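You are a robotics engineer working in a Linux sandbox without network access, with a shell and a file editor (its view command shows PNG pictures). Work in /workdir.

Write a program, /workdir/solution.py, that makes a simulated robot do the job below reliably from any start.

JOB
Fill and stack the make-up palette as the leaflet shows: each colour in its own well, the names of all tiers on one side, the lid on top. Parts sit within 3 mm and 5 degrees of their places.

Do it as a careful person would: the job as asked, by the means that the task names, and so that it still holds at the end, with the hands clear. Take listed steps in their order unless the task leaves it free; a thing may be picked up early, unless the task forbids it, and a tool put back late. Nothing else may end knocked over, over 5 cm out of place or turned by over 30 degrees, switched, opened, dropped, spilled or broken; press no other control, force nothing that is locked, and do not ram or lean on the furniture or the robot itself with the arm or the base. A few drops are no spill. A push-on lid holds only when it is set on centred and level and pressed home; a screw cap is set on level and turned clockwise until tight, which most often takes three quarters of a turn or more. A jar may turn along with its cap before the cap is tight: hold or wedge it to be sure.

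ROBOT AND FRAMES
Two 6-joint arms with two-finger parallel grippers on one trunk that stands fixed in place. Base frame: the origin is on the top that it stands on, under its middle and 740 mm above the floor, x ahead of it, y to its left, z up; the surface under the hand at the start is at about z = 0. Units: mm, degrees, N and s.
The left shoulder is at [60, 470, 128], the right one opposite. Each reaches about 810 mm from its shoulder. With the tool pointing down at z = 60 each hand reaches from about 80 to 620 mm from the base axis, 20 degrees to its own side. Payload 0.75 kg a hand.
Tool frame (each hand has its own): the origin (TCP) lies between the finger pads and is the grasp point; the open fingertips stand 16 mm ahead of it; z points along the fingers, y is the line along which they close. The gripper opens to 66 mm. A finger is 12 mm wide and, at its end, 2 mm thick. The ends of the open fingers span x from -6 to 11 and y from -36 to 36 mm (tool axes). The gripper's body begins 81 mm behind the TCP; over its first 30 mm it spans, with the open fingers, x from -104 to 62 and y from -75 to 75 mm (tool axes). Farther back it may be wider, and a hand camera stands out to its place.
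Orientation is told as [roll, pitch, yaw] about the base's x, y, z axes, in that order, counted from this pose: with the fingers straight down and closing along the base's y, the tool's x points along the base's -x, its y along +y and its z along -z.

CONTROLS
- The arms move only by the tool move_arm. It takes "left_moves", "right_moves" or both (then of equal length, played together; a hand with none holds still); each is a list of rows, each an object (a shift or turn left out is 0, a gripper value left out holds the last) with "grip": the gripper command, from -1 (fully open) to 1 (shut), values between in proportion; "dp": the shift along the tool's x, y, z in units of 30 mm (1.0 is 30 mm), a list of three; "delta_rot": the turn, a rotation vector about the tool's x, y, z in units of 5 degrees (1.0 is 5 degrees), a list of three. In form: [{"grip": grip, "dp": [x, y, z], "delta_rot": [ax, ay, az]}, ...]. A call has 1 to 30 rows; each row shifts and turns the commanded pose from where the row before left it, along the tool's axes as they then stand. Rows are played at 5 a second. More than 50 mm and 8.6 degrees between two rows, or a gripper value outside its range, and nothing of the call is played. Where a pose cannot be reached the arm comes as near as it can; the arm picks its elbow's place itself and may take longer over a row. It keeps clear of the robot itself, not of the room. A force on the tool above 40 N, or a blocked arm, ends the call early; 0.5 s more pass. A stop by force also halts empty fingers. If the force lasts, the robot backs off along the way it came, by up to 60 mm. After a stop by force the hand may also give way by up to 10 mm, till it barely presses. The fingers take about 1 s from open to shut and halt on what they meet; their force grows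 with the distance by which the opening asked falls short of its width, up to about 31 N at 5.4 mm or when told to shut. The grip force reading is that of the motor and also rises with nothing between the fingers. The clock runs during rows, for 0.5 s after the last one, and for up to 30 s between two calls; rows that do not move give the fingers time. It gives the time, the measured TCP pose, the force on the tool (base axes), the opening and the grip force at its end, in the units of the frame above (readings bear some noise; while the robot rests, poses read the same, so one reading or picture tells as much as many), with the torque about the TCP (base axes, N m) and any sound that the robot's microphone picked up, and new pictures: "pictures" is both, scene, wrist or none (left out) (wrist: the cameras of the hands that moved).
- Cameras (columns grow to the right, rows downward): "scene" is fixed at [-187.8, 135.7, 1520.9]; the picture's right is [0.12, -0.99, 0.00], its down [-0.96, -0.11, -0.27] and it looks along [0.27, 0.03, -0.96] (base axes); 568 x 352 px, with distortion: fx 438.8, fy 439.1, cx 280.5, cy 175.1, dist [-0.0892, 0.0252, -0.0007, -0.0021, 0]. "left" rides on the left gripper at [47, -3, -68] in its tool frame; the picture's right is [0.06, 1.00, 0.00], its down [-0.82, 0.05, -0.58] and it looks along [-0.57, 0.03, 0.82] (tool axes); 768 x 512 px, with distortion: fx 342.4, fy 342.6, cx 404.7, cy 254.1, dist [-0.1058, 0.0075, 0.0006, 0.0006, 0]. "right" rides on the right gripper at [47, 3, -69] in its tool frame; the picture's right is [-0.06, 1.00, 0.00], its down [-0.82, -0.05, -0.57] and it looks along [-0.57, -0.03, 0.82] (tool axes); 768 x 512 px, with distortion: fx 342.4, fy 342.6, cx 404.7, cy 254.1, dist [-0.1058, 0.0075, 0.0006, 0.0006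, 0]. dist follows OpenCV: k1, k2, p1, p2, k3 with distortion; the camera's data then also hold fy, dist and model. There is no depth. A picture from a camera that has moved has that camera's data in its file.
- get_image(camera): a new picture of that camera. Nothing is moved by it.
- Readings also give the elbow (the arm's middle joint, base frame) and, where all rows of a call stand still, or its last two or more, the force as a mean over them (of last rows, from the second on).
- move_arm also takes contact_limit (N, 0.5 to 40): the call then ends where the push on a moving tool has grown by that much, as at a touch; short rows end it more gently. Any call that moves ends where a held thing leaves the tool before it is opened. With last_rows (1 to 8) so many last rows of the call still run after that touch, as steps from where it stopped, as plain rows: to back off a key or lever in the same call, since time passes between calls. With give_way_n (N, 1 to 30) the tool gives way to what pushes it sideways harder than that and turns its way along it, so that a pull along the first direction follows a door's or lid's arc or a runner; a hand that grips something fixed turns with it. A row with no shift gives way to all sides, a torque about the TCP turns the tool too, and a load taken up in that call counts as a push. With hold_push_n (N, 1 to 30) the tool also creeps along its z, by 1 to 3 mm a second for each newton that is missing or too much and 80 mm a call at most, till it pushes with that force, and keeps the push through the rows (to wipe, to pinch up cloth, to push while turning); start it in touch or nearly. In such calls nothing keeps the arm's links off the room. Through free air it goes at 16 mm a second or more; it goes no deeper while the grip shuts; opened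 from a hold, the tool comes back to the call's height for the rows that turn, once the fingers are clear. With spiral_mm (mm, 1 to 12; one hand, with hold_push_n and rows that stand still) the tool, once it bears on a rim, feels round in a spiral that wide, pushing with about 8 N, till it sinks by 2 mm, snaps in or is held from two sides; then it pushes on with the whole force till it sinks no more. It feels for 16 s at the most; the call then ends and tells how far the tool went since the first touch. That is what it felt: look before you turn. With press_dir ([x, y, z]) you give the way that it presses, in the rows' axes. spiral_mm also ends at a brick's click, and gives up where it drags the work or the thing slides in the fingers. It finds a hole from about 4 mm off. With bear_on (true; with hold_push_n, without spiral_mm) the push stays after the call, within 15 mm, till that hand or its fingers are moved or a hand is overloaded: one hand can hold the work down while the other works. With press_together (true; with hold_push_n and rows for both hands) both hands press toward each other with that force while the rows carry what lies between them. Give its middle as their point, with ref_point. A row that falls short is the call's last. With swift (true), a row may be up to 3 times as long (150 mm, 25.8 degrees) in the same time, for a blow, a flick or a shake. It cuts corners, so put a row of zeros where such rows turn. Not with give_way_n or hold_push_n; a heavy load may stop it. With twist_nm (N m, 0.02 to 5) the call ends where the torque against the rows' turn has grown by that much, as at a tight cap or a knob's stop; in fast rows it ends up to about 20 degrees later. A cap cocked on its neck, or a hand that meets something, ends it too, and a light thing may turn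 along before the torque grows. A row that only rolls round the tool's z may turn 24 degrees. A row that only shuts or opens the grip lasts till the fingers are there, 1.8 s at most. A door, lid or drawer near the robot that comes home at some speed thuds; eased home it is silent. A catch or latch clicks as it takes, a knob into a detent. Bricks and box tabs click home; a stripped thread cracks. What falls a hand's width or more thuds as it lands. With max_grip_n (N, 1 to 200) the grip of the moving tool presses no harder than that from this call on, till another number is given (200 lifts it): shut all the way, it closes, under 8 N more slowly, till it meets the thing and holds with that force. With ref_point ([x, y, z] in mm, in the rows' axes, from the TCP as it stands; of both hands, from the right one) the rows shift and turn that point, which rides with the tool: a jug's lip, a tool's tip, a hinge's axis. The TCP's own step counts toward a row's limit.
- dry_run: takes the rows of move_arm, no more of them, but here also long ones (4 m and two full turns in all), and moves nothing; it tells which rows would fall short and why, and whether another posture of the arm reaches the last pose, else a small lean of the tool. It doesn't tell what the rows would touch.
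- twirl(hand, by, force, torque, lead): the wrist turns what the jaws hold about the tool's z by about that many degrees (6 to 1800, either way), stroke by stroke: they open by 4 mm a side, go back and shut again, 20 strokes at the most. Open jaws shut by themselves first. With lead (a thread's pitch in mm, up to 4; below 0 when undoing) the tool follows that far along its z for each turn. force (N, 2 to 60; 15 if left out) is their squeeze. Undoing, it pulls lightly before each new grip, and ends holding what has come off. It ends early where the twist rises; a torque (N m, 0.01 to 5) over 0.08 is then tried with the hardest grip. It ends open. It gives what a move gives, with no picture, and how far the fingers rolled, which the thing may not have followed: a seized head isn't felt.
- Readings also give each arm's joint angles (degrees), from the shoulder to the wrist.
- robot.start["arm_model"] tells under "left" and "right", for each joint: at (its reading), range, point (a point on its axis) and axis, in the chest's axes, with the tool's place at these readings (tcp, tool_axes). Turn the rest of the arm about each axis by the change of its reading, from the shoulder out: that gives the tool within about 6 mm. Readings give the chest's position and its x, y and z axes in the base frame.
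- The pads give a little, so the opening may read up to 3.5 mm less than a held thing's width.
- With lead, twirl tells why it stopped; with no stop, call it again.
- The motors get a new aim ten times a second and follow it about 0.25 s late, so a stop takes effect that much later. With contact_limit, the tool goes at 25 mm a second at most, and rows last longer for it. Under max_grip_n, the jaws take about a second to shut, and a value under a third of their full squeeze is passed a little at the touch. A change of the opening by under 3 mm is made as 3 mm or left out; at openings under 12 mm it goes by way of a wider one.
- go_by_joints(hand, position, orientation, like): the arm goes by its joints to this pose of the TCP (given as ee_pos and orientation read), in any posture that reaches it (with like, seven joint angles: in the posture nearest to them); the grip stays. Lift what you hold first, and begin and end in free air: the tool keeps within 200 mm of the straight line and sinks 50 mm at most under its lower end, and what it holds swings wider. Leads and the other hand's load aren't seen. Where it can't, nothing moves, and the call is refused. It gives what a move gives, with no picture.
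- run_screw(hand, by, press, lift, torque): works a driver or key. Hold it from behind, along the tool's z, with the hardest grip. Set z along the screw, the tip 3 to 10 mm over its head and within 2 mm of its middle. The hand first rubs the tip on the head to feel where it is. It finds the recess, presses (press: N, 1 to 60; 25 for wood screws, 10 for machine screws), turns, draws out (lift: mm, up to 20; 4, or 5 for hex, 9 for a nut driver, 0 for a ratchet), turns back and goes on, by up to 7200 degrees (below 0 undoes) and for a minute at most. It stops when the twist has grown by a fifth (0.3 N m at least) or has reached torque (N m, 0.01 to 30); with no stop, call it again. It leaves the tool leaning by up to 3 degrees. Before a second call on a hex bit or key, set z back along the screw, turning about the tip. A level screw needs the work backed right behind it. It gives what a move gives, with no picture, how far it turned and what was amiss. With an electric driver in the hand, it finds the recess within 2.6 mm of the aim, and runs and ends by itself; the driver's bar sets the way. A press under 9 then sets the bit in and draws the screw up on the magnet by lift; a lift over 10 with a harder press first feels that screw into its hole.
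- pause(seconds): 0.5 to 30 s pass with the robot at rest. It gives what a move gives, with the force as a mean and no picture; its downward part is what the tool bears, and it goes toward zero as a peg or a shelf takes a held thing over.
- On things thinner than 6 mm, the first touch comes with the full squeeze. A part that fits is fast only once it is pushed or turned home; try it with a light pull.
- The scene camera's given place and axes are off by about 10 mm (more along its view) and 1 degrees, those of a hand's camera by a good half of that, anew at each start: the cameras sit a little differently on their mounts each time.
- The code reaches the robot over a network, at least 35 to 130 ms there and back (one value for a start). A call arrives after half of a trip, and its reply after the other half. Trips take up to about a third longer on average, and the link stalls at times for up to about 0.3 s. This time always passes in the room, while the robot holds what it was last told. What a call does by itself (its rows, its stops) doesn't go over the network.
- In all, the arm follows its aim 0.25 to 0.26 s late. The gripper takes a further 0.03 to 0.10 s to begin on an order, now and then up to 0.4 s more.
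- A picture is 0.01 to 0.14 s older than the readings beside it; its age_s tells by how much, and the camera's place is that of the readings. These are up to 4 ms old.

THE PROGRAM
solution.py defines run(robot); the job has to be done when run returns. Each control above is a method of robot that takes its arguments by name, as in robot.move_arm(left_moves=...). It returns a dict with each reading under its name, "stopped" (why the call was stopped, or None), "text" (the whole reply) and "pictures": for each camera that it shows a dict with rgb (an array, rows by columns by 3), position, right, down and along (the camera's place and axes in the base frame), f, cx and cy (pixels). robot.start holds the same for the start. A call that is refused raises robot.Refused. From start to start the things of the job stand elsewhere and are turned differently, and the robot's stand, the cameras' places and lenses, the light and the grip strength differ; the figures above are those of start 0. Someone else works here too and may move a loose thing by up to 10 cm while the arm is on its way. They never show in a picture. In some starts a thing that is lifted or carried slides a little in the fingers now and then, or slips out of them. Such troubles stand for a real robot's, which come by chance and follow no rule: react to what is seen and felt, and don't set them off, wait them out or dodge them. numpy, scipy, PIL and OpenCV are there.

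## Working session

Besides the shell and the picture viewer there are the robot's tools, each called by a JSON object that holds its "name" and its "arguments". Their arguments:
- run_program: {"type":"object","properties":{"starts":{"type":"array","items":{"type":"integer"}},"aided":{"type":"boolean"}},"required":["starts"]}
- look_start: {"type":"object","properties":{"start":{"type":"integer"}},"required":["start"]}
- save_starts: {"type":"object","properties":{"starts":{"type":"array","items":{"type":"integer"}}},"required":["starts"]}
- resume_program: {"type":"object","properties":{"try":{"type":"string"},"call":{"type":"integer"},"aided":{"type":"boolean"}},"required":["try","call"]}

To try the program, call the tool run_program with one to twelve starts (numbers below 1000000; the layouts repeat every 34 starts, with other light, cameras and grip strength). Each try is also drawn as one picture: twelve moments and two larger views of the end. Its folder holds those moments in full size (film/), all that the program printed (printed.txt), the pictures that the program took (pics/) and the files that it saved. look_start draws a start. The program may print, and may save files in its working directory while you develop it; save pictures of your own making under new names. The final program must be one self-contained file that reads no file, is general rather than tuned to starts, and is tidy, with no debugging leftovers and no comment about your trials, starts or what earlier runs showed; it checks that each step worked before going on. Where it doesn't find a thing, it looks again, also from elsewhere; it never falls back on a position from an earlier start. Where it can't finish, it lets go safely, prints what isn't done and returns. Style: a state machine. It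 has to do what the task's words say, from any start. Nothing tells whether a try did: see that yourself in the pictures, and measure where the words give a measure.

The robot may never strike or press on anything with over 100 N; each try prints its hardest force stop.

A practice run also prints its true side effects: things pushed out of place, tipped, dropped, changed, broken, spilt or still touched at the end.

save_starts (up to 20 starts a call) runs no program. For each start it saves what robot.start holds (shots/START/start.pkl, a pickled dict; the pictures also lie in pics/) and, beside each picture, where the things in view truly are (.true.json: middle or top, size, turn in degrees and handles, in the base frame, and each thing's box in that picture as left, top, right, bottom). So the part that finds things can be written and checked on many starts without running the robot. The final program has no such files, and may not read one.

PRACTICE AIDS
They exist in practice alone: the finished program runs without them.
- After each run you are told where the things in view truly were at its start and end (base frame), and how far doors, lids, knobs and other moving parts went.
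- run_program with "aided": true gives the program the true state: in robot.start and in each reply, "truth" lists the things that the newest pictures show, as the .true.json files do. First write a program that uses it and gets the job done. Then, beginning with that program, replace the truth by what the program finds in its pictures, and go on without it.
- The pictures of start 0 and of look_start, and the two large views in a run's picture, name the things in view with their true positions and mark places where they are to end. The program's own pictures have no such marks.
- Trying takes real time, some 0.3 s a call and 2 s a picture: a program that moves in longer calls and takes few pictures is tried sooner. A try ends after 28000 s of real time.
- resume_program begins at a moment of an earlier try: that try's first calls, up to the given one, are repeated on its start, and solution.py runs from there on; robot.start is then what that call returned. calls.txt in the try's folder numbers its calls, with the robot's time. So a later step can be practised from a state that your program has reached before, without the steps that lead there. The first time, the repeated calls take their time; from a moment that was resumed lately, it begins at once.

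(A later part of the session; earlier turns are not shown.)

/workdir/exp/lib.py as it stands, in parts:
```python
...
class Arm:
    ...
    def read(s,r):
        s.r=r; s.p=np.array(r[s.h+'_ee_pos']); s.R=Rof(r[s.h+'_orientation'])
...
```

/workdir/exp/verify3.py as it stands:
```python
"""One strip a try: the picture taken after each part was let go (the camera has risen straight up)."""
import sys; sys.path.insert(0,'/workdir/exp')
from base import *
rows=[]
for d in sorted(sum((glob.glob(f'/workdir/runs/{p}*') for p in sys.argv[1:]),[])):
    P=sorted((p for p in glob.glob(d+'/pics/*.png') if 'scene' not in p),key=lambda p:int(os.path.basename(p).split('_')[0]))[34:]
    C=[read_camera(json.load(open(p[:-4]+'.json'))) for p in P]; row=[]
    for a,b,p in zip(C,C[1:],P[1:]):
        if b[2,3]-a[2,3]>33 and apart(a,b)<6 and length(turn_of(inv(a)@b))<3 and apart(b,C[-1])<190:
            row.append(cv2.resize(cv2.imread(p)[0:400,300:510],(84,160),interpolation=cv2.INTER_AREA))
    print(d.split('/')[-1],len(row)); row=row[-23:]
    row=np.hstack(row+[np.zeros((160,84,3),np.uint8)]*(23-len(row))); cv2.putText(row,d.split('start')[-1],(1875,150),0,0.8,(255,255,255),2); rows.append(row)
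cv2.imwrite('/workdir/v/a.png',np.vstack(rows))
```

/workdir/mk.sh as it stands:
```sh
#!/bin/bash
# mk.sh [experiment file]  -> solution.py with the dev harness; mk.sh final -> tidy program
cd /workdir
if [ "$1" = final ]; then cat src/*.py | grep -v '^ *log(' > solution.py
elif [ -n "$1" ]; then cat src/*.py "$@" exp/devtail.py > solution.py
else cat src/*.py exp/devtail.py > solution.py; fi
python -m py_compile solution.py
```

```bash
cd /workdir && ./mk.sh && wc -l solution.py && python3 -c "import ast;ast.parse(open('solution.py').read())" && grep -n "def over" -A22 src/h_arm.py && grep -n "over(" src/*.py
```

```text
1855 solution.py
160:    def over(self, tool, height):
161-        """The pose at a height over another; beside the arm's own foot it also lies a little farther out."""
162-        out = tool[:2, 3] - shoulder(self.hand)[:2]
163-        slant = np.interp(length(out), (150, 180), (0.3, 0.0))
164-        return shift(*slant * height * out / length(out), height) @ tool
165-
166-    def rise(self, *heights, **options):
167-        """Goes up, through these heights over where it is."""
168-        return self.go(*(self.over(self.tool, height) for height in heights), **options)
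src/h_arm.py:160:    def over(self, tool, height):
src/h_arm.py:168:        return self.go(*(self.over(self.tool, height) for height in heights), **options)
src/j_plan.py:83:                options.append((cost + max(strain(arm, tool), strain(arm, arm.over(tool, HOVER))), arm, lean, turn, tool))
src/j_plan.py:87:            if cost < best.setdefault(hold, (np.inf, turn))[0] and arm.clears(tool) and arm.clears(arm.over(tool, HOVER)):
src/z_job.py:264:        hover = self.plan.arm.over(target, HOVER)
src/z_job.py:278:        above = arm.over(upright(table.poses[name]) @ self.plan.grasp, 24)
src/z_job.py:420:    def recover(self):
```

{"name": "run_program", "arguments": {"starts": [255,289,247,251,239,224]}}

```text
start 255: the program ran to its end; ended at 1091 s after 470 calls; force stops 0; side effects: none; picture: runs/042_start255/film.png
truly, at the start (base frame, mm): palette base middle [276.0, 88.0, 11.0], turned -172.0 degrees; pink blush pan middle [513.0, 385.0, 5.0], turned 81.0 degrees; beige blush pan middle [450.0, 209.0, 5.0], turned -134.0 degrees; orange blush pan middle [508.0, 285.0, 5.0], turned 110.0 degrees; pink palette tier middle [264.0, 394.0, 11.0], turned -101.0 degrees; cream eyeshadow pan middle [85.0, 349.0, 6.0], turned -61.0 degrees; yellow eyeshadow pan middle [82.0, 12.0, 6.0], turned 74.0 degrees; orange eyeshadow pan middle [512.0, 174.0, 6.0], turned -39.0 degrees; red eyeshadow pan middle [564.0, -192.0, 6.0], turned -57.0 degrees; brown eyeshadow pan middle [285.0, 215.0, 6.0], turned 14.0 degrees; teal palette tier middle [401.0, 439.0, 11.0], turned -83.0 degrees; silver eyeshadow pan middle [454.0, 58.0, 6.0], turned -26.0 degrees; green eyeshadow pan middle [372.0, 300.0, 6.0], turned -150.0 degrees; blue eyeshadow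 pan middle [180.0, 267.0, 6.0], turned 63.0 degrees; purple eyeshadow pan middle [357.0, 225.0, 6.0], turned 68.0 degrees; black eyeshadow pan middle [223.0, 188.0, 6.0], turned 58.0 degrees
truly, at the end (base frame, mm): palette base middle [276.0, 88.0, 11.0], turned -172.0 degrees; pink palette tier middle [277.0, 87.0, 27.0], turned -172.0 degrees; teal palette tier middle [277.0, 87.0, 43.0], turned -172.0 degrees; white palette tier middle [277.0, 87.0, 59.0], turned -172.0 degrees; palette lid middle [277.0, 87.0, 72.0], turned 8.0 degrees; face tissues box middle [700.0, -430.0, 60.0], turned -81.0 degrees
calls 470 real 1126
4.4 F [1.4, -2.7, 14.6]
RELEASE lid [call 465]
CHECK lid [call 467]
  check [-0.2  -0.6   0.66] tilt 0.3 high 1.2 q 0.86 
CHOOSE lid [call 468]
FINISH lid [call 468]
The palette is filled and closed.

start 289: the program ran to its end; ended at 1033 s after 456 calls; force stops 0; side effects: none; picture: runs/042_start289/film.png
truly, at the start (base frame, mm): palette base middle [276.0, 88.0, 11.0], turned -172.0 degrees; pink blush pan middle [513.0, 385.0, 5.0], turned 81.0 degrees; beige blush pan middle [450.0, 209.0, 5.0], turned -134.0 degrees; orange blush pan middle [508.0, 285.0, 5.0], turned 110.0 degrees; pink palette tier middle [264.0, 394.0, 11.0], turned -101.0 degrees; cream eyeshadow pan middle [85.0, 349.0, 6.0], turned -61.0 degrees; yellow eyeshadow pan middle [82.0, 12.0, 6.0], turned 74.0 degrees; orange eyeshadow pan middle [512.0, 174.0, 6.0], turned -39.0 degrees; red eyeshadow pan middle [564.0, -192.0, 6.0], turned -57.0 degrees; brown eyeshadow pan middle [285.0, 215.0, 6.0], turned 14.0 degrees; teal palette tier middle [401.0, 439.0, 11.0], turned -83.0 degrees; silver eyeshadow pan middle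 [454.0, 58.0, 6.0], turned -26.0 degrees; green eyeshadow pan middle [372.0, 300.0, 6.0], turned -150.0 degrees; blue eyeshadow pan middle [180.0, 267.0, 6.0], turned 63.0 degrees; purple eyeshadow pan middle [357.0, 225.0, 6.0], turned 68.0 degrees; black eyeshadow pan middle [223.0, 188.0, 6.0], turned 58.0 degrees
truly, at the end (base frame, mm): palette base middle [276.0, 88.0, 11.0], turned -172.0 degrees; pink palette tier middle [276.0, 87.0, 27.0], turned -172.0 degrees; teal palette tier middle [277.0, 87.0, 43.0], turned -172.0 degrees; white palette tier middle [277.0, 87.0, 59.0], turned -172.0 degrees; palette lid middle [277.0, 87.0, 72.0], turned 7.0 degrees; face tissues box middle [700.0, -430.0, 60.0], turned -81.0 degrees
calls 456 real 1063
 6.5 F [-0.3, 0.0, 2.8]
RELEASE lid [call 451]
CHECK lid [call 453]
  check [-0.19  0.13  0.2 ] tilt 0.3 high 0.8 q 0.85 
CHOOSE lid [call 454]
FINISH lid [call 454]
The palette is filled and closed.

start 247: the program ran to its end; ended at 975 s after 390 calls; force stops 0; side effects: none; picture: runs/042_start247/film.png
truly, at the start (base frame, mm): palette base middle [299.0, 73.0, 11.0], turned -108.0 degrees; pink blush pan middle [576.0, 356.0, 5.0], turned 92.0 degrees; beige blush pan middle [454.0, 369.0, 5.0], turned -15.0 degrees; orange blush pan middle [249.0, 239.0, 5.0], turned -78.0 degrees; pink palette tier middle [207.0, 384.0, 11.0], turned -94.0 degrees; cream eyeshadow pan middle [77.0, 326.0, 6.0], turned 12.0 degrees; yellow eyeshadow pan middle [425.0, 26.0, 6.0], turned 125.0 degrees; orange eyeshadow pan middle [208.0, 111.0, 6.0], turned -27.0 degrees; red eyeshadow pan middle [154.0, 210.0, 6.0], turned 130.0 degrees; brown eyeshadow pan middle [364.0, -133.0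, 6.0], turned 131.0 degrees; teal palette tier middle [308.0, 383.0, 11.0], turned -83.0 degrees; silver eyeshadow pan middle [439.0, -241.0, 6.0], turned 159.0 degrees; green eyeshadow pan middle [386.0, 322.0, 6.0], turned -167.0 degrees; blue eyeshadow pan middle [129.0, -154.0, 6.0], turned -86.0 degrees; purple eyeshadow pan middle [465.0, 113.0, 6.0], turned 75.0 degrees; black eyeshadow pan middle [445.0, -116.0, 6.0], turned 61.0 degrees
truly, at the end (base frame, mm): palette base middle [299.0, 73.0, 11.0], turned -108.0 degrees; pink palette tier middle [300.0, 74.0, 27.0], turned -108.0 degrees; teal palette tier middle [300.0, 73.0, 43.0], turned -108.0 degrees; white palette tier middle [300.0, 73.0, 59.0], turned -108.0 degrees; eyeshadow applicator middle [315.0, 117.0, 69.0], turned 72.0 degrees; eyeshadow applicator middle [285.0, 28.0, 69.0], turned -108.0 degrees; palette lid middle [300.0, 72.0, 72.0], turned -108.0 degrees; face tissues box middle [650.0, -480.0, 60.0], turned -81.0 degrees; pen pot middle [650.0, 680.0, 50.0], turned -99.0 degrees
calls 390 real 1044
ips 4.3 F [6.3, 12.6, 0.5]
RELEASE lid [call 386]
CHECK lid [call 388]
  check [0.03 0.91 0.2 ] tilt 0.7 high 1.2 q 0.86 
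CHOOSE lid [call 389]
FINISH lid [call 389]
The palette is filled and closed.

start 251: the program ran to its end; ended at 1027 s after 592 calls; force stops 0; side effects: none; picture: runs/042_start251/film.png
truly, at the start (base frame, mm): palette base middle [149.0, 226.0, 11.0], turned -66.0 degrees; pink blush pan middle [440.0, 247.0, 5.0], turned 1.0 degrees; beige blush pan middle [359.0, 100.0, 5.0], turned -142.0 degrees; orange blush pan middle [534.0, 434.0, 5.0], turned 29.0 degrees; pink palette tier middle [271.0, 370.0, 11.0], turned -93.0 degrees; cream eyeshadow pan middle [186.0, 364.0, 6.0], turned -43.0 degrees; yellow eyeshadow pan middle [124.0, -70.0, 6.0], turned -14.0 degrees; orange eyeshadow pan middle [391.0, 459.0, 6.0], turned 70.0 degrees; red eyeshadow pan middle [392.0, 10.0, 6.0], turned 143.0 degrees; brown eyeshadow pan middle [248.0, 228.0, 6.0], turned -100.0 degrees; teal palette tier middle [450.0, 542.0, 11.0], turned 3.0 degrees; silver eyeshadow pan middle [425.0, -54.0, 6.0], turned 129.0 degrees; green eyeshadow pan middle [298.0, 161.0, 6.0], turned 84.0 degrees; blue eyeshadow pan middle [352.0, 295.0, 6.0], turned 87.0 degrees; purple eyeshadow pan middle [383.0, 379.0, 6.0], turned -155.0 degrees; black eyeshadow pan middle [278.0, 91.0, 6.0], turned 155.0 degrees
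truly, at the end (base frame, mm): palette base middle [149.0, 226.0, 11.0], turned -66.0 degrees; pink palette tier middle [150.0, 226.0, 27.0], turned -66.0 degrees; teal palette tier middle [151.0, 226.0, 43.0], turned -66.0 degrees; white palette tier middle [151.0, 226.0, 59.0], turned -66.0 degrees; palette lid middle [151.0, 226.0, 72.0], turned 114.0 degrees; face tissues box middle [700.0, -430.0, 60.0], turned -81.0 degrees
calls 592 real 1123
.9 F [-0.7, -0.5, 11.1]
RELEASE lid [call 588]
CHECK lid [call 590]
  check [ 0.47 -1.35  0.06] tilt 0.5 high 1.0 q 0.86 
CHOOSE lid [call 591]
FINISH lid [call 591]
The palette is filled and closed.

start 239: the program ran to its end; ended at 1094 s after 446 calls; force stops 0; side effects: none; picture: runs/042_start239/film.png
truly, at the start (base frame, mm): palette base middle [296.0, 161.0, 11.0], turned -83.0 degrees; pink blush pan middle [417.0, 119.0, 5.0], turned 175.0 degrees; beige blush pan middle [402.0, 188.0, 5.0], turned 179.0 degrees; orange blush pan middle [451.0, 439.0, 5.0], turned 85.0 degrees; pink palette tier middle [208.0, 392.0, 11.0], turned -91.0 degrees; cream eyeshadow pan middle [389.0, -51.0, 6.0], turned -141.0 degrees; yellow eyeshadow pan middle [333.0, -10.0, 6.0], turned -15.0 degrees; orange eyeshadow pan middle [210.0, 226.0, 6.0], turned -129.0 degrees; red eyeshadow pan middle [139.0, 187.0, 6.0], turned 32.0 degrees; brown eyeshadow pan middle [414.0, 359.0, 6.0], turned 112.0 degrees; teal palette tier middle [323.0, 382.0, 11.0], turned -79.0 degrees; silver eyeshadow pan middle [604.0, -143.0, 6.0], turned 176.0 degrees; green eyeshadow pan middle [270.0, -23.0, 6.0], turned 60.0 degrees; blue eyeshadow pan middle [271.0, -219.0, 6.0], turned -34.0 degrees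; purple eyeshadow pan middle [138.0, 319.0, 6.0], turned 14.0 degrees; black eyeshadow pan middle [355.0, -140.0, 6.0], turned -48.0 degrees
truly, at the end (base frame, mm): palette base middle [296.0, 161.0, 11.0], turned -83.0 degrees; pink palette tier middle [296.0, 161.0, 27.0], turned -84.0 degrees; teal palette tier middle [295.0, 160.0, 43.0], turned -84.0 degrees; white palette tier middle [295.0, 160.0, 59.0], turned -84.0 degrees; palette lid middle [296.0, 160.0, 72.0], turned -84.0 degrees; face tissues box middle [650.0, -430.0, 60.0], turned -81.0 degrees
calls 446 real 1133
 4.6 F [1.3, -0.8, 4.5]
RELEASE lid [call 442]
CHECK lid [call 444]
  check [ 0.64 -0.84  0.57] tilt 0.4 high 1.3 q 0.87 
CHOOSE lid [call 445]
FINISH lid [call 445]
The palette is filled and closed.

start 224: the program ran to its end; ended at 1108 s after 490 calls; force stops 0; side effects: none; picture: runs/042_start224/film.png
truly, at the start (base frame, mm): palette base middle [275.0, 0.0, 11.0], turned -90.0 degrees; pink blush pan middle [436.0, -32.0, 5.0], turned 140.0 degrees; beige blush pan middle [357.0, 82.0, 5.0], turned -159.0 degrees; orange blush pan middle [397.0, 414.0, 5.0], turned -145.0 degrees; pink palette tier middle [113.0, 128.0, 11.0], turned -172.0 degrees; cream eyeshadow pan middle [312.0, 233.0, 6.0], turned 89.0 degrees; yellow eyeshadow pan middle [452.0, -107.0, 6.0], turned 176.0 degrees; orange eyeshadow pan middle [369.0, 347.0, 6.0], turned 16.0 degrees; red eyeshadow pan middle [149.0, 7.0, 6.0], turned 176.0 degrees; brown eyeshadow pan middle [163.0, 52.0, 6.0], turned 178.0 degrees; teal palette tier middle [214.0, 301.0, 11.0], turned 88.0 degrees; silver eyeshadow pan middle [376.0, -188.0, 6.0], turned -93.0 degrees; green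 eyeshadow pan middle [168.0, -53.0, 6.0], turned -108.0 degrees; blue eyeshadow pan middle [394.0, -132.0, 6.0], turned -55.0 degrees; purple eyeshadow pan middle [31.0, 225.0, 6.0], turned -76.0 degrees; black eyeshadow pan middle [91.0, -40.0, 6.0], turned 43.0 degrees
truly, at the end (base frame, mm): palette base middle [275.0, 0.0, 11.0], turned -90.0 degrees; pink palette tier middle [275.0, 0.0, 27.0], turned -90.0 degrees; teal palette tier middle [276.0, 1.0, 43.0], turned -90.0 degrees; white palette tier middle [276.0, 1.0, 59.0], turned -90.0 degrees; palette lid middle [277.0, 2.0, 72.0], turned 90.0 degrees; face tissues box middle [650.0, -580.0, 60.0], turned -81.0 degrees; pen pot middle [650.0, 580.0, 50.0], turned -99.0 degrees
calls 490 real 1170
s 5.9 F [-1.8, -2.6, 11.6]
RELEASE lid [call 486]
CHECK lid [call 488]
  check [0.03 0.03 0.3 ] tilt 0.5 high 1.3 q 0.86 
CHOOSE lid [call 489]
FINISH lid [call 489]
The palette is filled and closed.
```

```bash
cd /workdir && ls runs | tail -3; python3 exp/sumry.py 042 | cut -c1-130 | grep -v "right height\|~" | head -120
```

```text
042_start251
042_start255
042_start289
042_start224 calls 489 relays 0
   LIFT@69 beige blush: lift ended early (stopped in row 8 (left hand): the held thing left the tool; the commanded pose 
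   RECOVER@70 beige blush: the beige blush is not where it was
   LOWER@211 yellow pan: it does not go down
   LOWER@253 red pan: it does not go down
   LOWER@316 silver pan: it does not go down
   CHECK@468 lid: it does not sit in its place
   FINISH@489 The palette is filled and closed.
042_start239 calls 445 relays 5
   FINISH@445 The palette is filled and closed.
042_start247 calls 389 relays 1
   LOWER@193 brown pan: it does not go down
   LOWER@247 silver pan: it does not go down
   READ_NAME@325 white tier: the white tier is not where it was
   FINISH@389 The palette is filled and closed.
042_start251 calls 591 relays 3
   LOWER@82 pink blush: it does not go down
   LOWER@118 orange blush: it does not go down
   LOWER@241 cream pan: it does not go down
   LOWER@424 blue pan: it does not go down
   READ_NAME@468 white tier: the white tier is not where it was
   FINISH@591 The palette is filled and closed.
042_start255 calls 468 relays 3
   FINISH@468 The palette is filled and closed.
042_start289 calls 454 relays 3
   FINISH@454 The palette is filled and closed.
at grasp 132 xy [0.61 1.4  2.21] z [-1.93 -0.97  0.08  1.34  1.77]
gripped 132 xy [0.45 1.31 2.15] z [-2.02 -1.09  0.12  1.47  2.57]
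down 163 xy [0.51 0.98 1.66] z [-0.83 -0.12  0.72  2.58  3.92]
stages [  0 134  24   3   2] slid [3.3  3.86 3.96]
```

```bash
cd /workdir && cp -r src v/src_042 2>/dev/null; rm -f v/a.png; timeout 500 python3 exp/verify3.py 042; ls -la v/a.png
```

```text
042_start224 20
042_start239 19
042_start247 19
042_start251 19
042_start255 19
042_start289 19
-rw-r--r-- 1 agent agent 2608545 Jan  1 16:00 v/a.png
```

View /workdir/v/a.png

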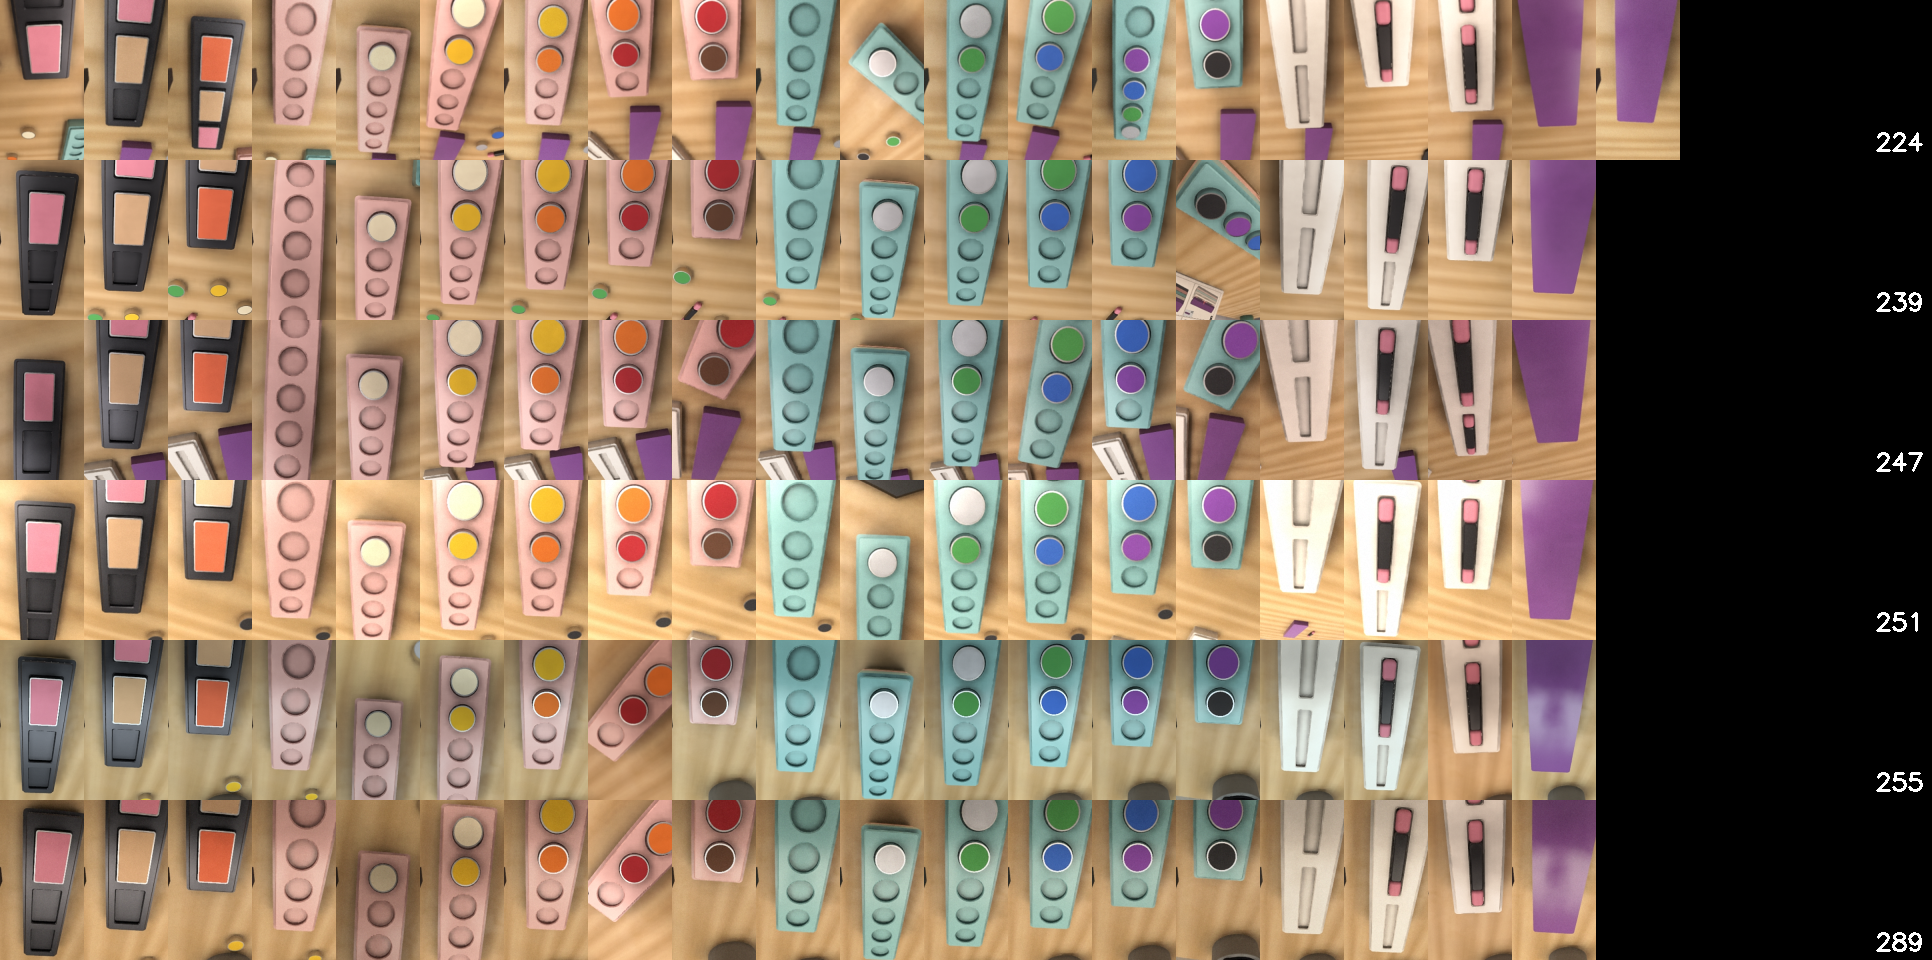

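```bash
cd /workdir && ./mk.sh final && wc -l solution.py && python3 -c "import ast;ast.parse(open('solution.py').read())" && grep -n "log(\|open(\|pickle\|truth\|imwrite\|TODO\|debug" solution.py | head; sed -n 1,330p solution.py
```

```text
1803 solution.py
262:    logs = np.log(rgb + 4)
338:        logs, like = np.log(rgb + 4) - self.wood, np.float32(expected) @ np.linalg.inv(TO_TINT)
656:    grey = np.log(sample(view.rgb, pixels).mean(2) + 20)
771:        bright = cv2.GaussianBlur(np.log(self.view.rgb.max(2) + 10), (0, 0), 1.5)
"""Fill and stack the make-up palette with two arms and their wrist cameras.

Lengths are in mm and angles in degrees. A pose is a 4x4 matrix. A part's own frame has its
origin in the middle of its underside, z up and x along its length; a tier's name is on its -y side.
"""
import itertools
import re
from collections import Counter
from contextlib import suppress
from copy import copy
from dataclasses import dataclass
from functools import lru_cache

import cv2
import numpy as np
from scipy.spatial.transform import Rotation


# ---------------------------------------------------------------------------------------- geometry

def rot(axis, angle):
    """The pose that turns by angle about axis 0, 1 or 2."""
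    c, s = np.cos(np.radians(angle)), np.sin(np.radians(angle))
    i, j = (axis + 1) % 3, (axis + 2) % 3
    pose = np.eye(4)
    pose[i, i], pose[i, j], pose[j, i], pose[j, j] = c, -s, s, c
    return pose


def shift(x=0.0, y=0.0, z=0.0):
    pose = np.eye(4)
    pose[:3, 3] = x, y, z
    return pose


def level(x, y, z, yaw):
    return shift(x, y, z) @ rot(2, yaw)


def nudge(change):
    """The pose of a shift (three numbers) and a rotation vector (three numbers)."""
    pose = shift(*change[:3])
    pose[:3, :3] = cv2.Rodrigues(np.radians(np.asarray(change[3:], float)))[0]
    return pose


def inv(pose):
    return np.linalg.inv(pose)


def carry(pose, points):
    return np.asarray(points, float) @ pose[:3, :3].T + pose[:3, 3]


def turn_of(pose):
    return Rotation.from_matrix(pose[:3, :3]).as_rotvec(degrees=True)


def yaw_of(pose):
    return np.degrees(np.arctan2(pose[1, 0], pose[0, 0]))


def tilt_of(pose):
    return np.degrees(np.arccos(min(abs(pose[2, 2]), 1.0)))


def wrap(angle, period=360.0):
    return (angle + period / 2) % period - period / 2


def length(vectors):
    return np.linalg.norm(vectors, axis=-1)


def apart(pose, other):
    """The level distance between two poses."""
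    return length(pose[:2, 3] - other[:2, 3])


def solve(residuals, x, spread, rounds=6, width=1.0):
    """Robust least squares; spread tells how far each unknown may be expected to lie from zero."""
    x, spread = np.array(x, float), np.asarray(spread, float)
    for _ in range(rounds):
        r = residuals(x)
        slopes = np.array([(residuals(x + d) - r) / 1e-3 for d in np.eye(len(x)) * 1e-3])
        weighted = slopes / (1 + (r / width) ** 2)
        step = np.linalg.solve(weighted @ slopes.T + np.diag(spread ** -2), weighted @ r + x / spread ** 2)
        x -= step
        if np.abs(step).max() < 0.005:
            break
    return x


# -------------------------------------------------------------------------------------- kinematics

SIDE = {"left": 1, "right": -1}
UPPER_ARM, FOREARM, HAND = (60.0, 0.0, 300.0), 300.0, 199.7
TIP = 16.0                                      # the fingertips stand this far ahead of the TCP
FULL_OPENING = 66.0
POINTING_DOWN = np.diag([-1.0, 1.0, -1.0, 1.0])


def shoulder(hand):
    return np.array([60.0, 470.0 * SIDE[hand], 128.1])


def forward(hand, joints):
    """The tool's pose for the joints: heading, shoulder, elbow, roll, pitch and spin."""
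    return (shift(*shoulder(hand)) @ rot(2, joints[0]) @ rot(1, joints[1]) @ shift(*UPPER_ARM)
            @ rot(1, joints[2]) @ shift(z=FOREARM)
            @ rot(2, joints[3]) @ rot(1, joints[4]) @ rot(2, joints[5]) @ shift(z=HAND))


def inverse(hand, tool):
    """The joints for a tool pose; a pose out of reach gives an elbow that is all but stretched."""
    wrist = tool[:3, 3] - HAND * tool[:3, 2] - shoulder(hand)
    upper = length(UPPER_ARM)
    reach = min(length(wrist), upper + FOREARM - 0.5)
    crank = np.arctan2(UPPER_ARM[0], UPPER_ARM[2])
    bend = np.arccos(np.clip((reach ** 2 - upper ** 2 - FOREARM ** 2) / (2 * upper * FOREARM), -1, 1))
    lift = np.arccos(np.clip((reach ** 2 + upper ** 2 - FOREARM ** 2) / (2 * upper * reach), -1, 1))
    arm = np.degrees([np.arctan2(wrist[1], wrist[0]),
                      np.arctan2(length(wrist[:2]), wrist[2]) - lift - crank, bend + crank])
    rest = (rot(2, arm[0]) @ rot(1, arm[1] + arm[2])).T @ tool
    return np.r_[arm, np.degrees([np.arctan2(rest[1, 2], rest[0, 2]), np.arccos(np.clip(rest[2, 2], -1, 1)),
                                  np.arctan2(rest[2, 1], -rest[2, 0])])]


def tool_pose(position, yaw, pitch=0.0, roll=0.0):
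    """A tool pointing down, then leaning by pitch about its closing line and by roll across it."""
    return level(*position, yaw) @ rot(1, pitch) @ rot(0, roll) @ POINTING_DOWN


def read_tool(reply, hand):
    pose = shift(*reply[hand + "_ee_pos"])
    pose[:3, :3] = Rotation.from_euler("xyz", reply[hand + "_orientation"], degrees=True).as_matrix()
    return pose @ POINTING_DOWN


def read_camera(picture):
    pose = shift(*picture["position"])
    axes = np.transpose([picture["right"], picture["down"], picture["along"]])
    pose[:3, :3] = Rotation.from_matrix(axes).as_matrix()
    return pose


# ------------------------------------------------------------------------------------------- parts

@lru_cache(maxsize=None)
def ring(a, b, radius, z, centre=0.0, step=4.0):
    """Points round a rounded rectangle of half sizes a and b, with their outward normals."""
    points, normals = [], []
    for k in range(4):
        along, out = (b, a) if k % 2 == 0 else (a, b)
        quarter = rot(2, 90 * k)
        for t in np.linspace(-1, 1, 2 * int(np.ceil((along - radius) / step)) + 1)[1::2]:
            points.append(carry(quarter, [out, t * (along - radius), z]))
            normals.append(quarter[:3, 0])
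        for t in np.linspace(0, 90, 2 * int(1.6 * radius / step) + 1)[1::2]:
            normals.append((quarter @ rot(2, t))[:3, 0])
            points.append(carry(quarter, [out - radius, along - radius, z]) + radius * normals[-1])
    return np.array(points) + [centre, 0, 0], np.array(normals)


@dataclass(frozen=True)
class Shape:
    size: tuple                 # length, width, height
    face: tuple                 # length and width of the coloured top face
    step: int                   # the turn from one way of gripping it to the next
    symmetry: int               # the turn after which it is right in its place again
    force: float                # how hard it is gripped, in N
    wells: tuple = ()           # middles of its wells along x
    well: tuple = ()            # half length, half width and corner radius of a well's mouth

    def outline(self, margin=0.0, z=0.0):
        a, b = np.array(self.size[:2]) / 2 + margin
        return ring(a, b, b if self is ROUND else max(margin, 1.0), z)[0]

    def border(self, step):
        """Points round a pan's coloured face, with their outward normals."""
        a, b = np.array(self.face) / 2
        return ring(a, b, b if self is ROUND else 1.0, self.size[2], step=step)


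ROUND = Shape((27.0, 27.0, 11.0), (24.8, 24.8), 15, 15, 12.0)
BLUSH = Shape((48.0, 30.0, 11.0), (46.0, 28.0), 90, 180, 12.0)
APPLICATOR = Shape((80.0, 11.7, 10.0), (45.6, 11.2), 180, 180, 12.0)
BASE = Shape((200.0, 54.0, 21.0), (194.0, 48.0), 180, 180, 20.0, (-60.0, 0.0, 60.0), (24.5, 15.5, 1.5))
EYES = Shape((200.0, 54.0, 21.0), (194.0, 48.0), 180, 360, 20.0, (-73.0, -36.5, 0.0, 36.5, 73.0), (14.0, 14.0, 14.0))
TOOLS = Shape((200.0, 54.0, 21.0), (194.0, 48.0), 180, 360, 20.0, (-47.0, 47.0), (40.6, 6.6, 1.5))
LID = Shape((200.0, 54.0, 17.0), (200.0, 54.0), 180, 180, 20.0)
PANS, SLABS = (ROUND, BLUSH), (BASE, EYES, TOOLS, LID)
SHOULDER = 16.0                                 # height of a tier's ledge and of its wells' floors
DEPTH = 5.0                                     # depth of a well
CHAMFER = 0.8
GRIP_HEIGHT = 8.3                               # how far above its underside a part is gripped
RAISED = 3.0                                    # a part higher than this lies on another

# The parts in the leaflet's order; a tier's wells are filled from the left, facing its name.
# Colours are logarithms relative to the table: brightness, red over green, green over blue.
# The glossy parts range from one colour in the shade to another in glare.
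PALETTE = {
    "base": (BASE, ((-1.5, -0.16, -0.37), (-0.4, -0.17, -0.35))),
    "pink blush": (BLUSH, (0.14, 0.25, -0.44)),
    "beige blush": (BLUSH, (0.13, 0.01, -0.10)),
    "orange blush": (BLUSH, (-0.17, 0.46, 0.00)),
    "pink tier": (EYES, ((-0.2, 0.13, -0.26), (0.3, -0.02, -0.27))),
    "cream pan": (ROUND, (0.35, -0.15, -0.18)),
    "yellow pan": (ROUND, (-0.13, 0.01, 0.81)),
    "orange pan": (ROUND, (-0.28, 0.42, 0.44)),
    "red pan": (ROUND, (-0.61, 0.98, -0.42)),
    "brown pan": (ROUND, (-0.68, 0.17, -0.09)),
    "teal tier": (EYES, ((-0.25, -0.49, -0.29), (0.2, -0.41, -0.29))),
    "silver pan": (ROUND, ((0.05, -0.17, -0.33), (0.7, -0.17, -0.33))),
    "green pan": (ROUND, (-0.35, -0.78, 0.26)),
    "blue pan": (ROUND, (-0.26, -0.66, -0.89)),
    "purple pan": (ROUND, (-0.21, 0.35, -1.04)),
    "black pan": (ROUND, (-0.93, -0.16, -0.34)),
    "white tier": (TOOLS, ((0.2, -0.14, -0.24), (0.5, -0.2, -0.29))),
    "first applicator": (APPLICATOR, ((-1.15, -0.14, -0.33), (-0.25, -0.11, -0.28))),
    "second applicator": (APPLICATOR, ((-1.15, -0.14, -0.33), (-0.25, -0.11, -0.28))),
    "lid": (LID, ((-0.4, 0.28, -0.85), (0.13, 0.0, -0.53))),
}
SPONGE = (0.07, 0.26, -0.41)                    # the colour of an applicator's tips


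def shape_of(name):
    return PALETTE[name][0]


def alike(name):
    """The other parts that have this one's outline."""
    return [other for other in PALETTE if other != name and shape_of(other).size[:2] == shape_of(name).size[:2]]


def place_of(name):
    """The tier that a part goes on, and the part's pose on it."""
    before = list(PALETTE)[:list(PALETTE).index(name)]
    tier = [other for other in before if shape_of(other) in SLABS][-1]
    along = 0.0 if shape_of(name) in SLABS else shape_of(tier).wells[len(before) - before.index(tier) - 1]
    return tier, shift(along, 0, SHOULDER)

# ---------------------------------------------------------------------------------------- pictures

# The outline of the +y finger as the hand's camera sees it, with the gripper shut (tool frame).
FINGER_EDGE = np.array([[18.1, 22.3, -32.1], [8.7, 0.25, 16.6], [-1.3, -0.15, 15.65], [-18.75, 4.75, -32.1]])
TO_TINT = np.float32([[1 / 3, 1, 0], [1 / 3, -1, 1], [1 / 3, 0, -1]])
CLIPPED = 249


def sample(image, pixels):
    """An image's values at pixels of any array shape."""
    count = pixels.size // 2
    flat = np.zeros((count // 256 + 1, 256, 2), np.float32)
    flat.reshape(-1, 2)[:count] = np.clip(pixels.reshape(-1, 2), -50, 2000)
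    values = cv2.remap(image, flat, None, cv2.INTER_LINEAR).reshape((-1,) + image.shape[2:])
    return values[:count].reshape(pixels.shape[:-1] + image.shape[2:])


def wood_in(rgb):
    """The logarithms of the table's red, green and blue in a picture."""
    logs = np.log(rgb + 4)
    tint, clipped = logs @ TO_TINT, rgb.max(2) > CLIPPED
    wood = np.all((tint > (4.2, -0.1, 0.22)) & (tint < (5.6, 0.4, 0.6)), 2) & (clipped | (tint[..., 1] > 0.08))
    if np.mean(wood & ~clipped) < 0.02:
        return np.float32([5.3, 5.08, 4.72])
    return np.median((logs - logs[..., 2:])[wood & ~clipped], 0) + np.median(logs[wood, 2])


class View:
    """A picture of a hand's camera, with the joints as they were read."""

    def __init__(self, arm, reply):
        picture = reply["pictures"][arm.hand]
        self.arm, self.opening = arm, reply[arm.hand + "_width"]
        self.joints = inverse(arm.hand, read_tool(reply, arm.hand))
        self.focal = np.array([picture["f"], picture["fy"]])
        self.centre, self.bend = np.array([picture["cx"], picture["cy"]]), np.array(picture["dist"])
        self.rgb = cv2.GaussianBlur(picture["rgb"].astype(np.float32), (0, 0), 0.7)
        self.wood = wood_in(self.rgb[::4, ::4])
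        self.update()

    def update(self):
        """Takes over the arm's present calibration."""
        self.tool = self.arm.true_pose(self.joints)
        self.camera = self.tool @ self.arm.mount
        self.free = self._beside_fingers()

    def moved_to(self, tool):
        """A stand-in that tells what would be in sight from another pose of the tool."""
        view = copy(self)
        view.tool, view.camera = tool, tool @ self.arm.mount
        return view

    def pixels(self, seen):
        """Where points given in the camera's frame lie in the picture."""
        x = seen[..., :2] / np.maximum(seen[..., 2:], 1.0)
        r2 = np.minimum((x * x).sum(-1, keepdims=True), 3.5)
        k1, k2, p1, p2 = self.bend[:4]
        skew = 2 * x * (x @ [p2, p1])[..., None] + r2 * [p2, p1]
        return (x * (1 + k1 * r2 + k2 * r2 * r2) + skew) * self.focal + self.centre

    def project(self, points):
        return self.pixels(carry(inv(self.camera), points))

    def rays(self, pixels):
        """The directions of pixels in the camera's frame."""
        rays = np.ones(np.shape(pixels)[:-1] + (3,))
        rays[..., :2] = (pixels - self.centre) / self.focal
        for _ in range(12):
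            rays[..., :2] += 1.2 * (pixels - self.pixels(rays)) / self.focal
        return rays

    def on_plane(self, pixels, z):
        rays = self.rays(pixels) @ self.camera[:3, :3].T
        return self.camera[:3, 3] + rays * (z - self.camera[2, 3]) / np.minimum(rays[..., 2:], -0.05)

    def shows(self, pixels, screens=()):
        """Which pixels are hidden neither by the gripper nor by screens, the shapes and poses of parts."""
        free = self.free.copy() if screens else self.free
        for shape, pose in screens:
            corners = self.project(carry(pose, np.vstack([shape.outline(1.0), shape.outline(1.0, shape.size[2] + 0.5)])))
            cv2.fillConvexPoly(free, cv2.convexHull(np.int32(corners)), 0)
        return sample(free, pixels) > 0.99

    def slopes(self):
        """How steeply the colour changes at each pixel."""
        root = np.sqrt(self.rgb + 8)
        return np.sqrt((cv2.Sobel(root, -1, 1, 0) ** 2 + cv2.Sobel(root, -1, 0, 1) ** 2).sum(2)) / 8
```

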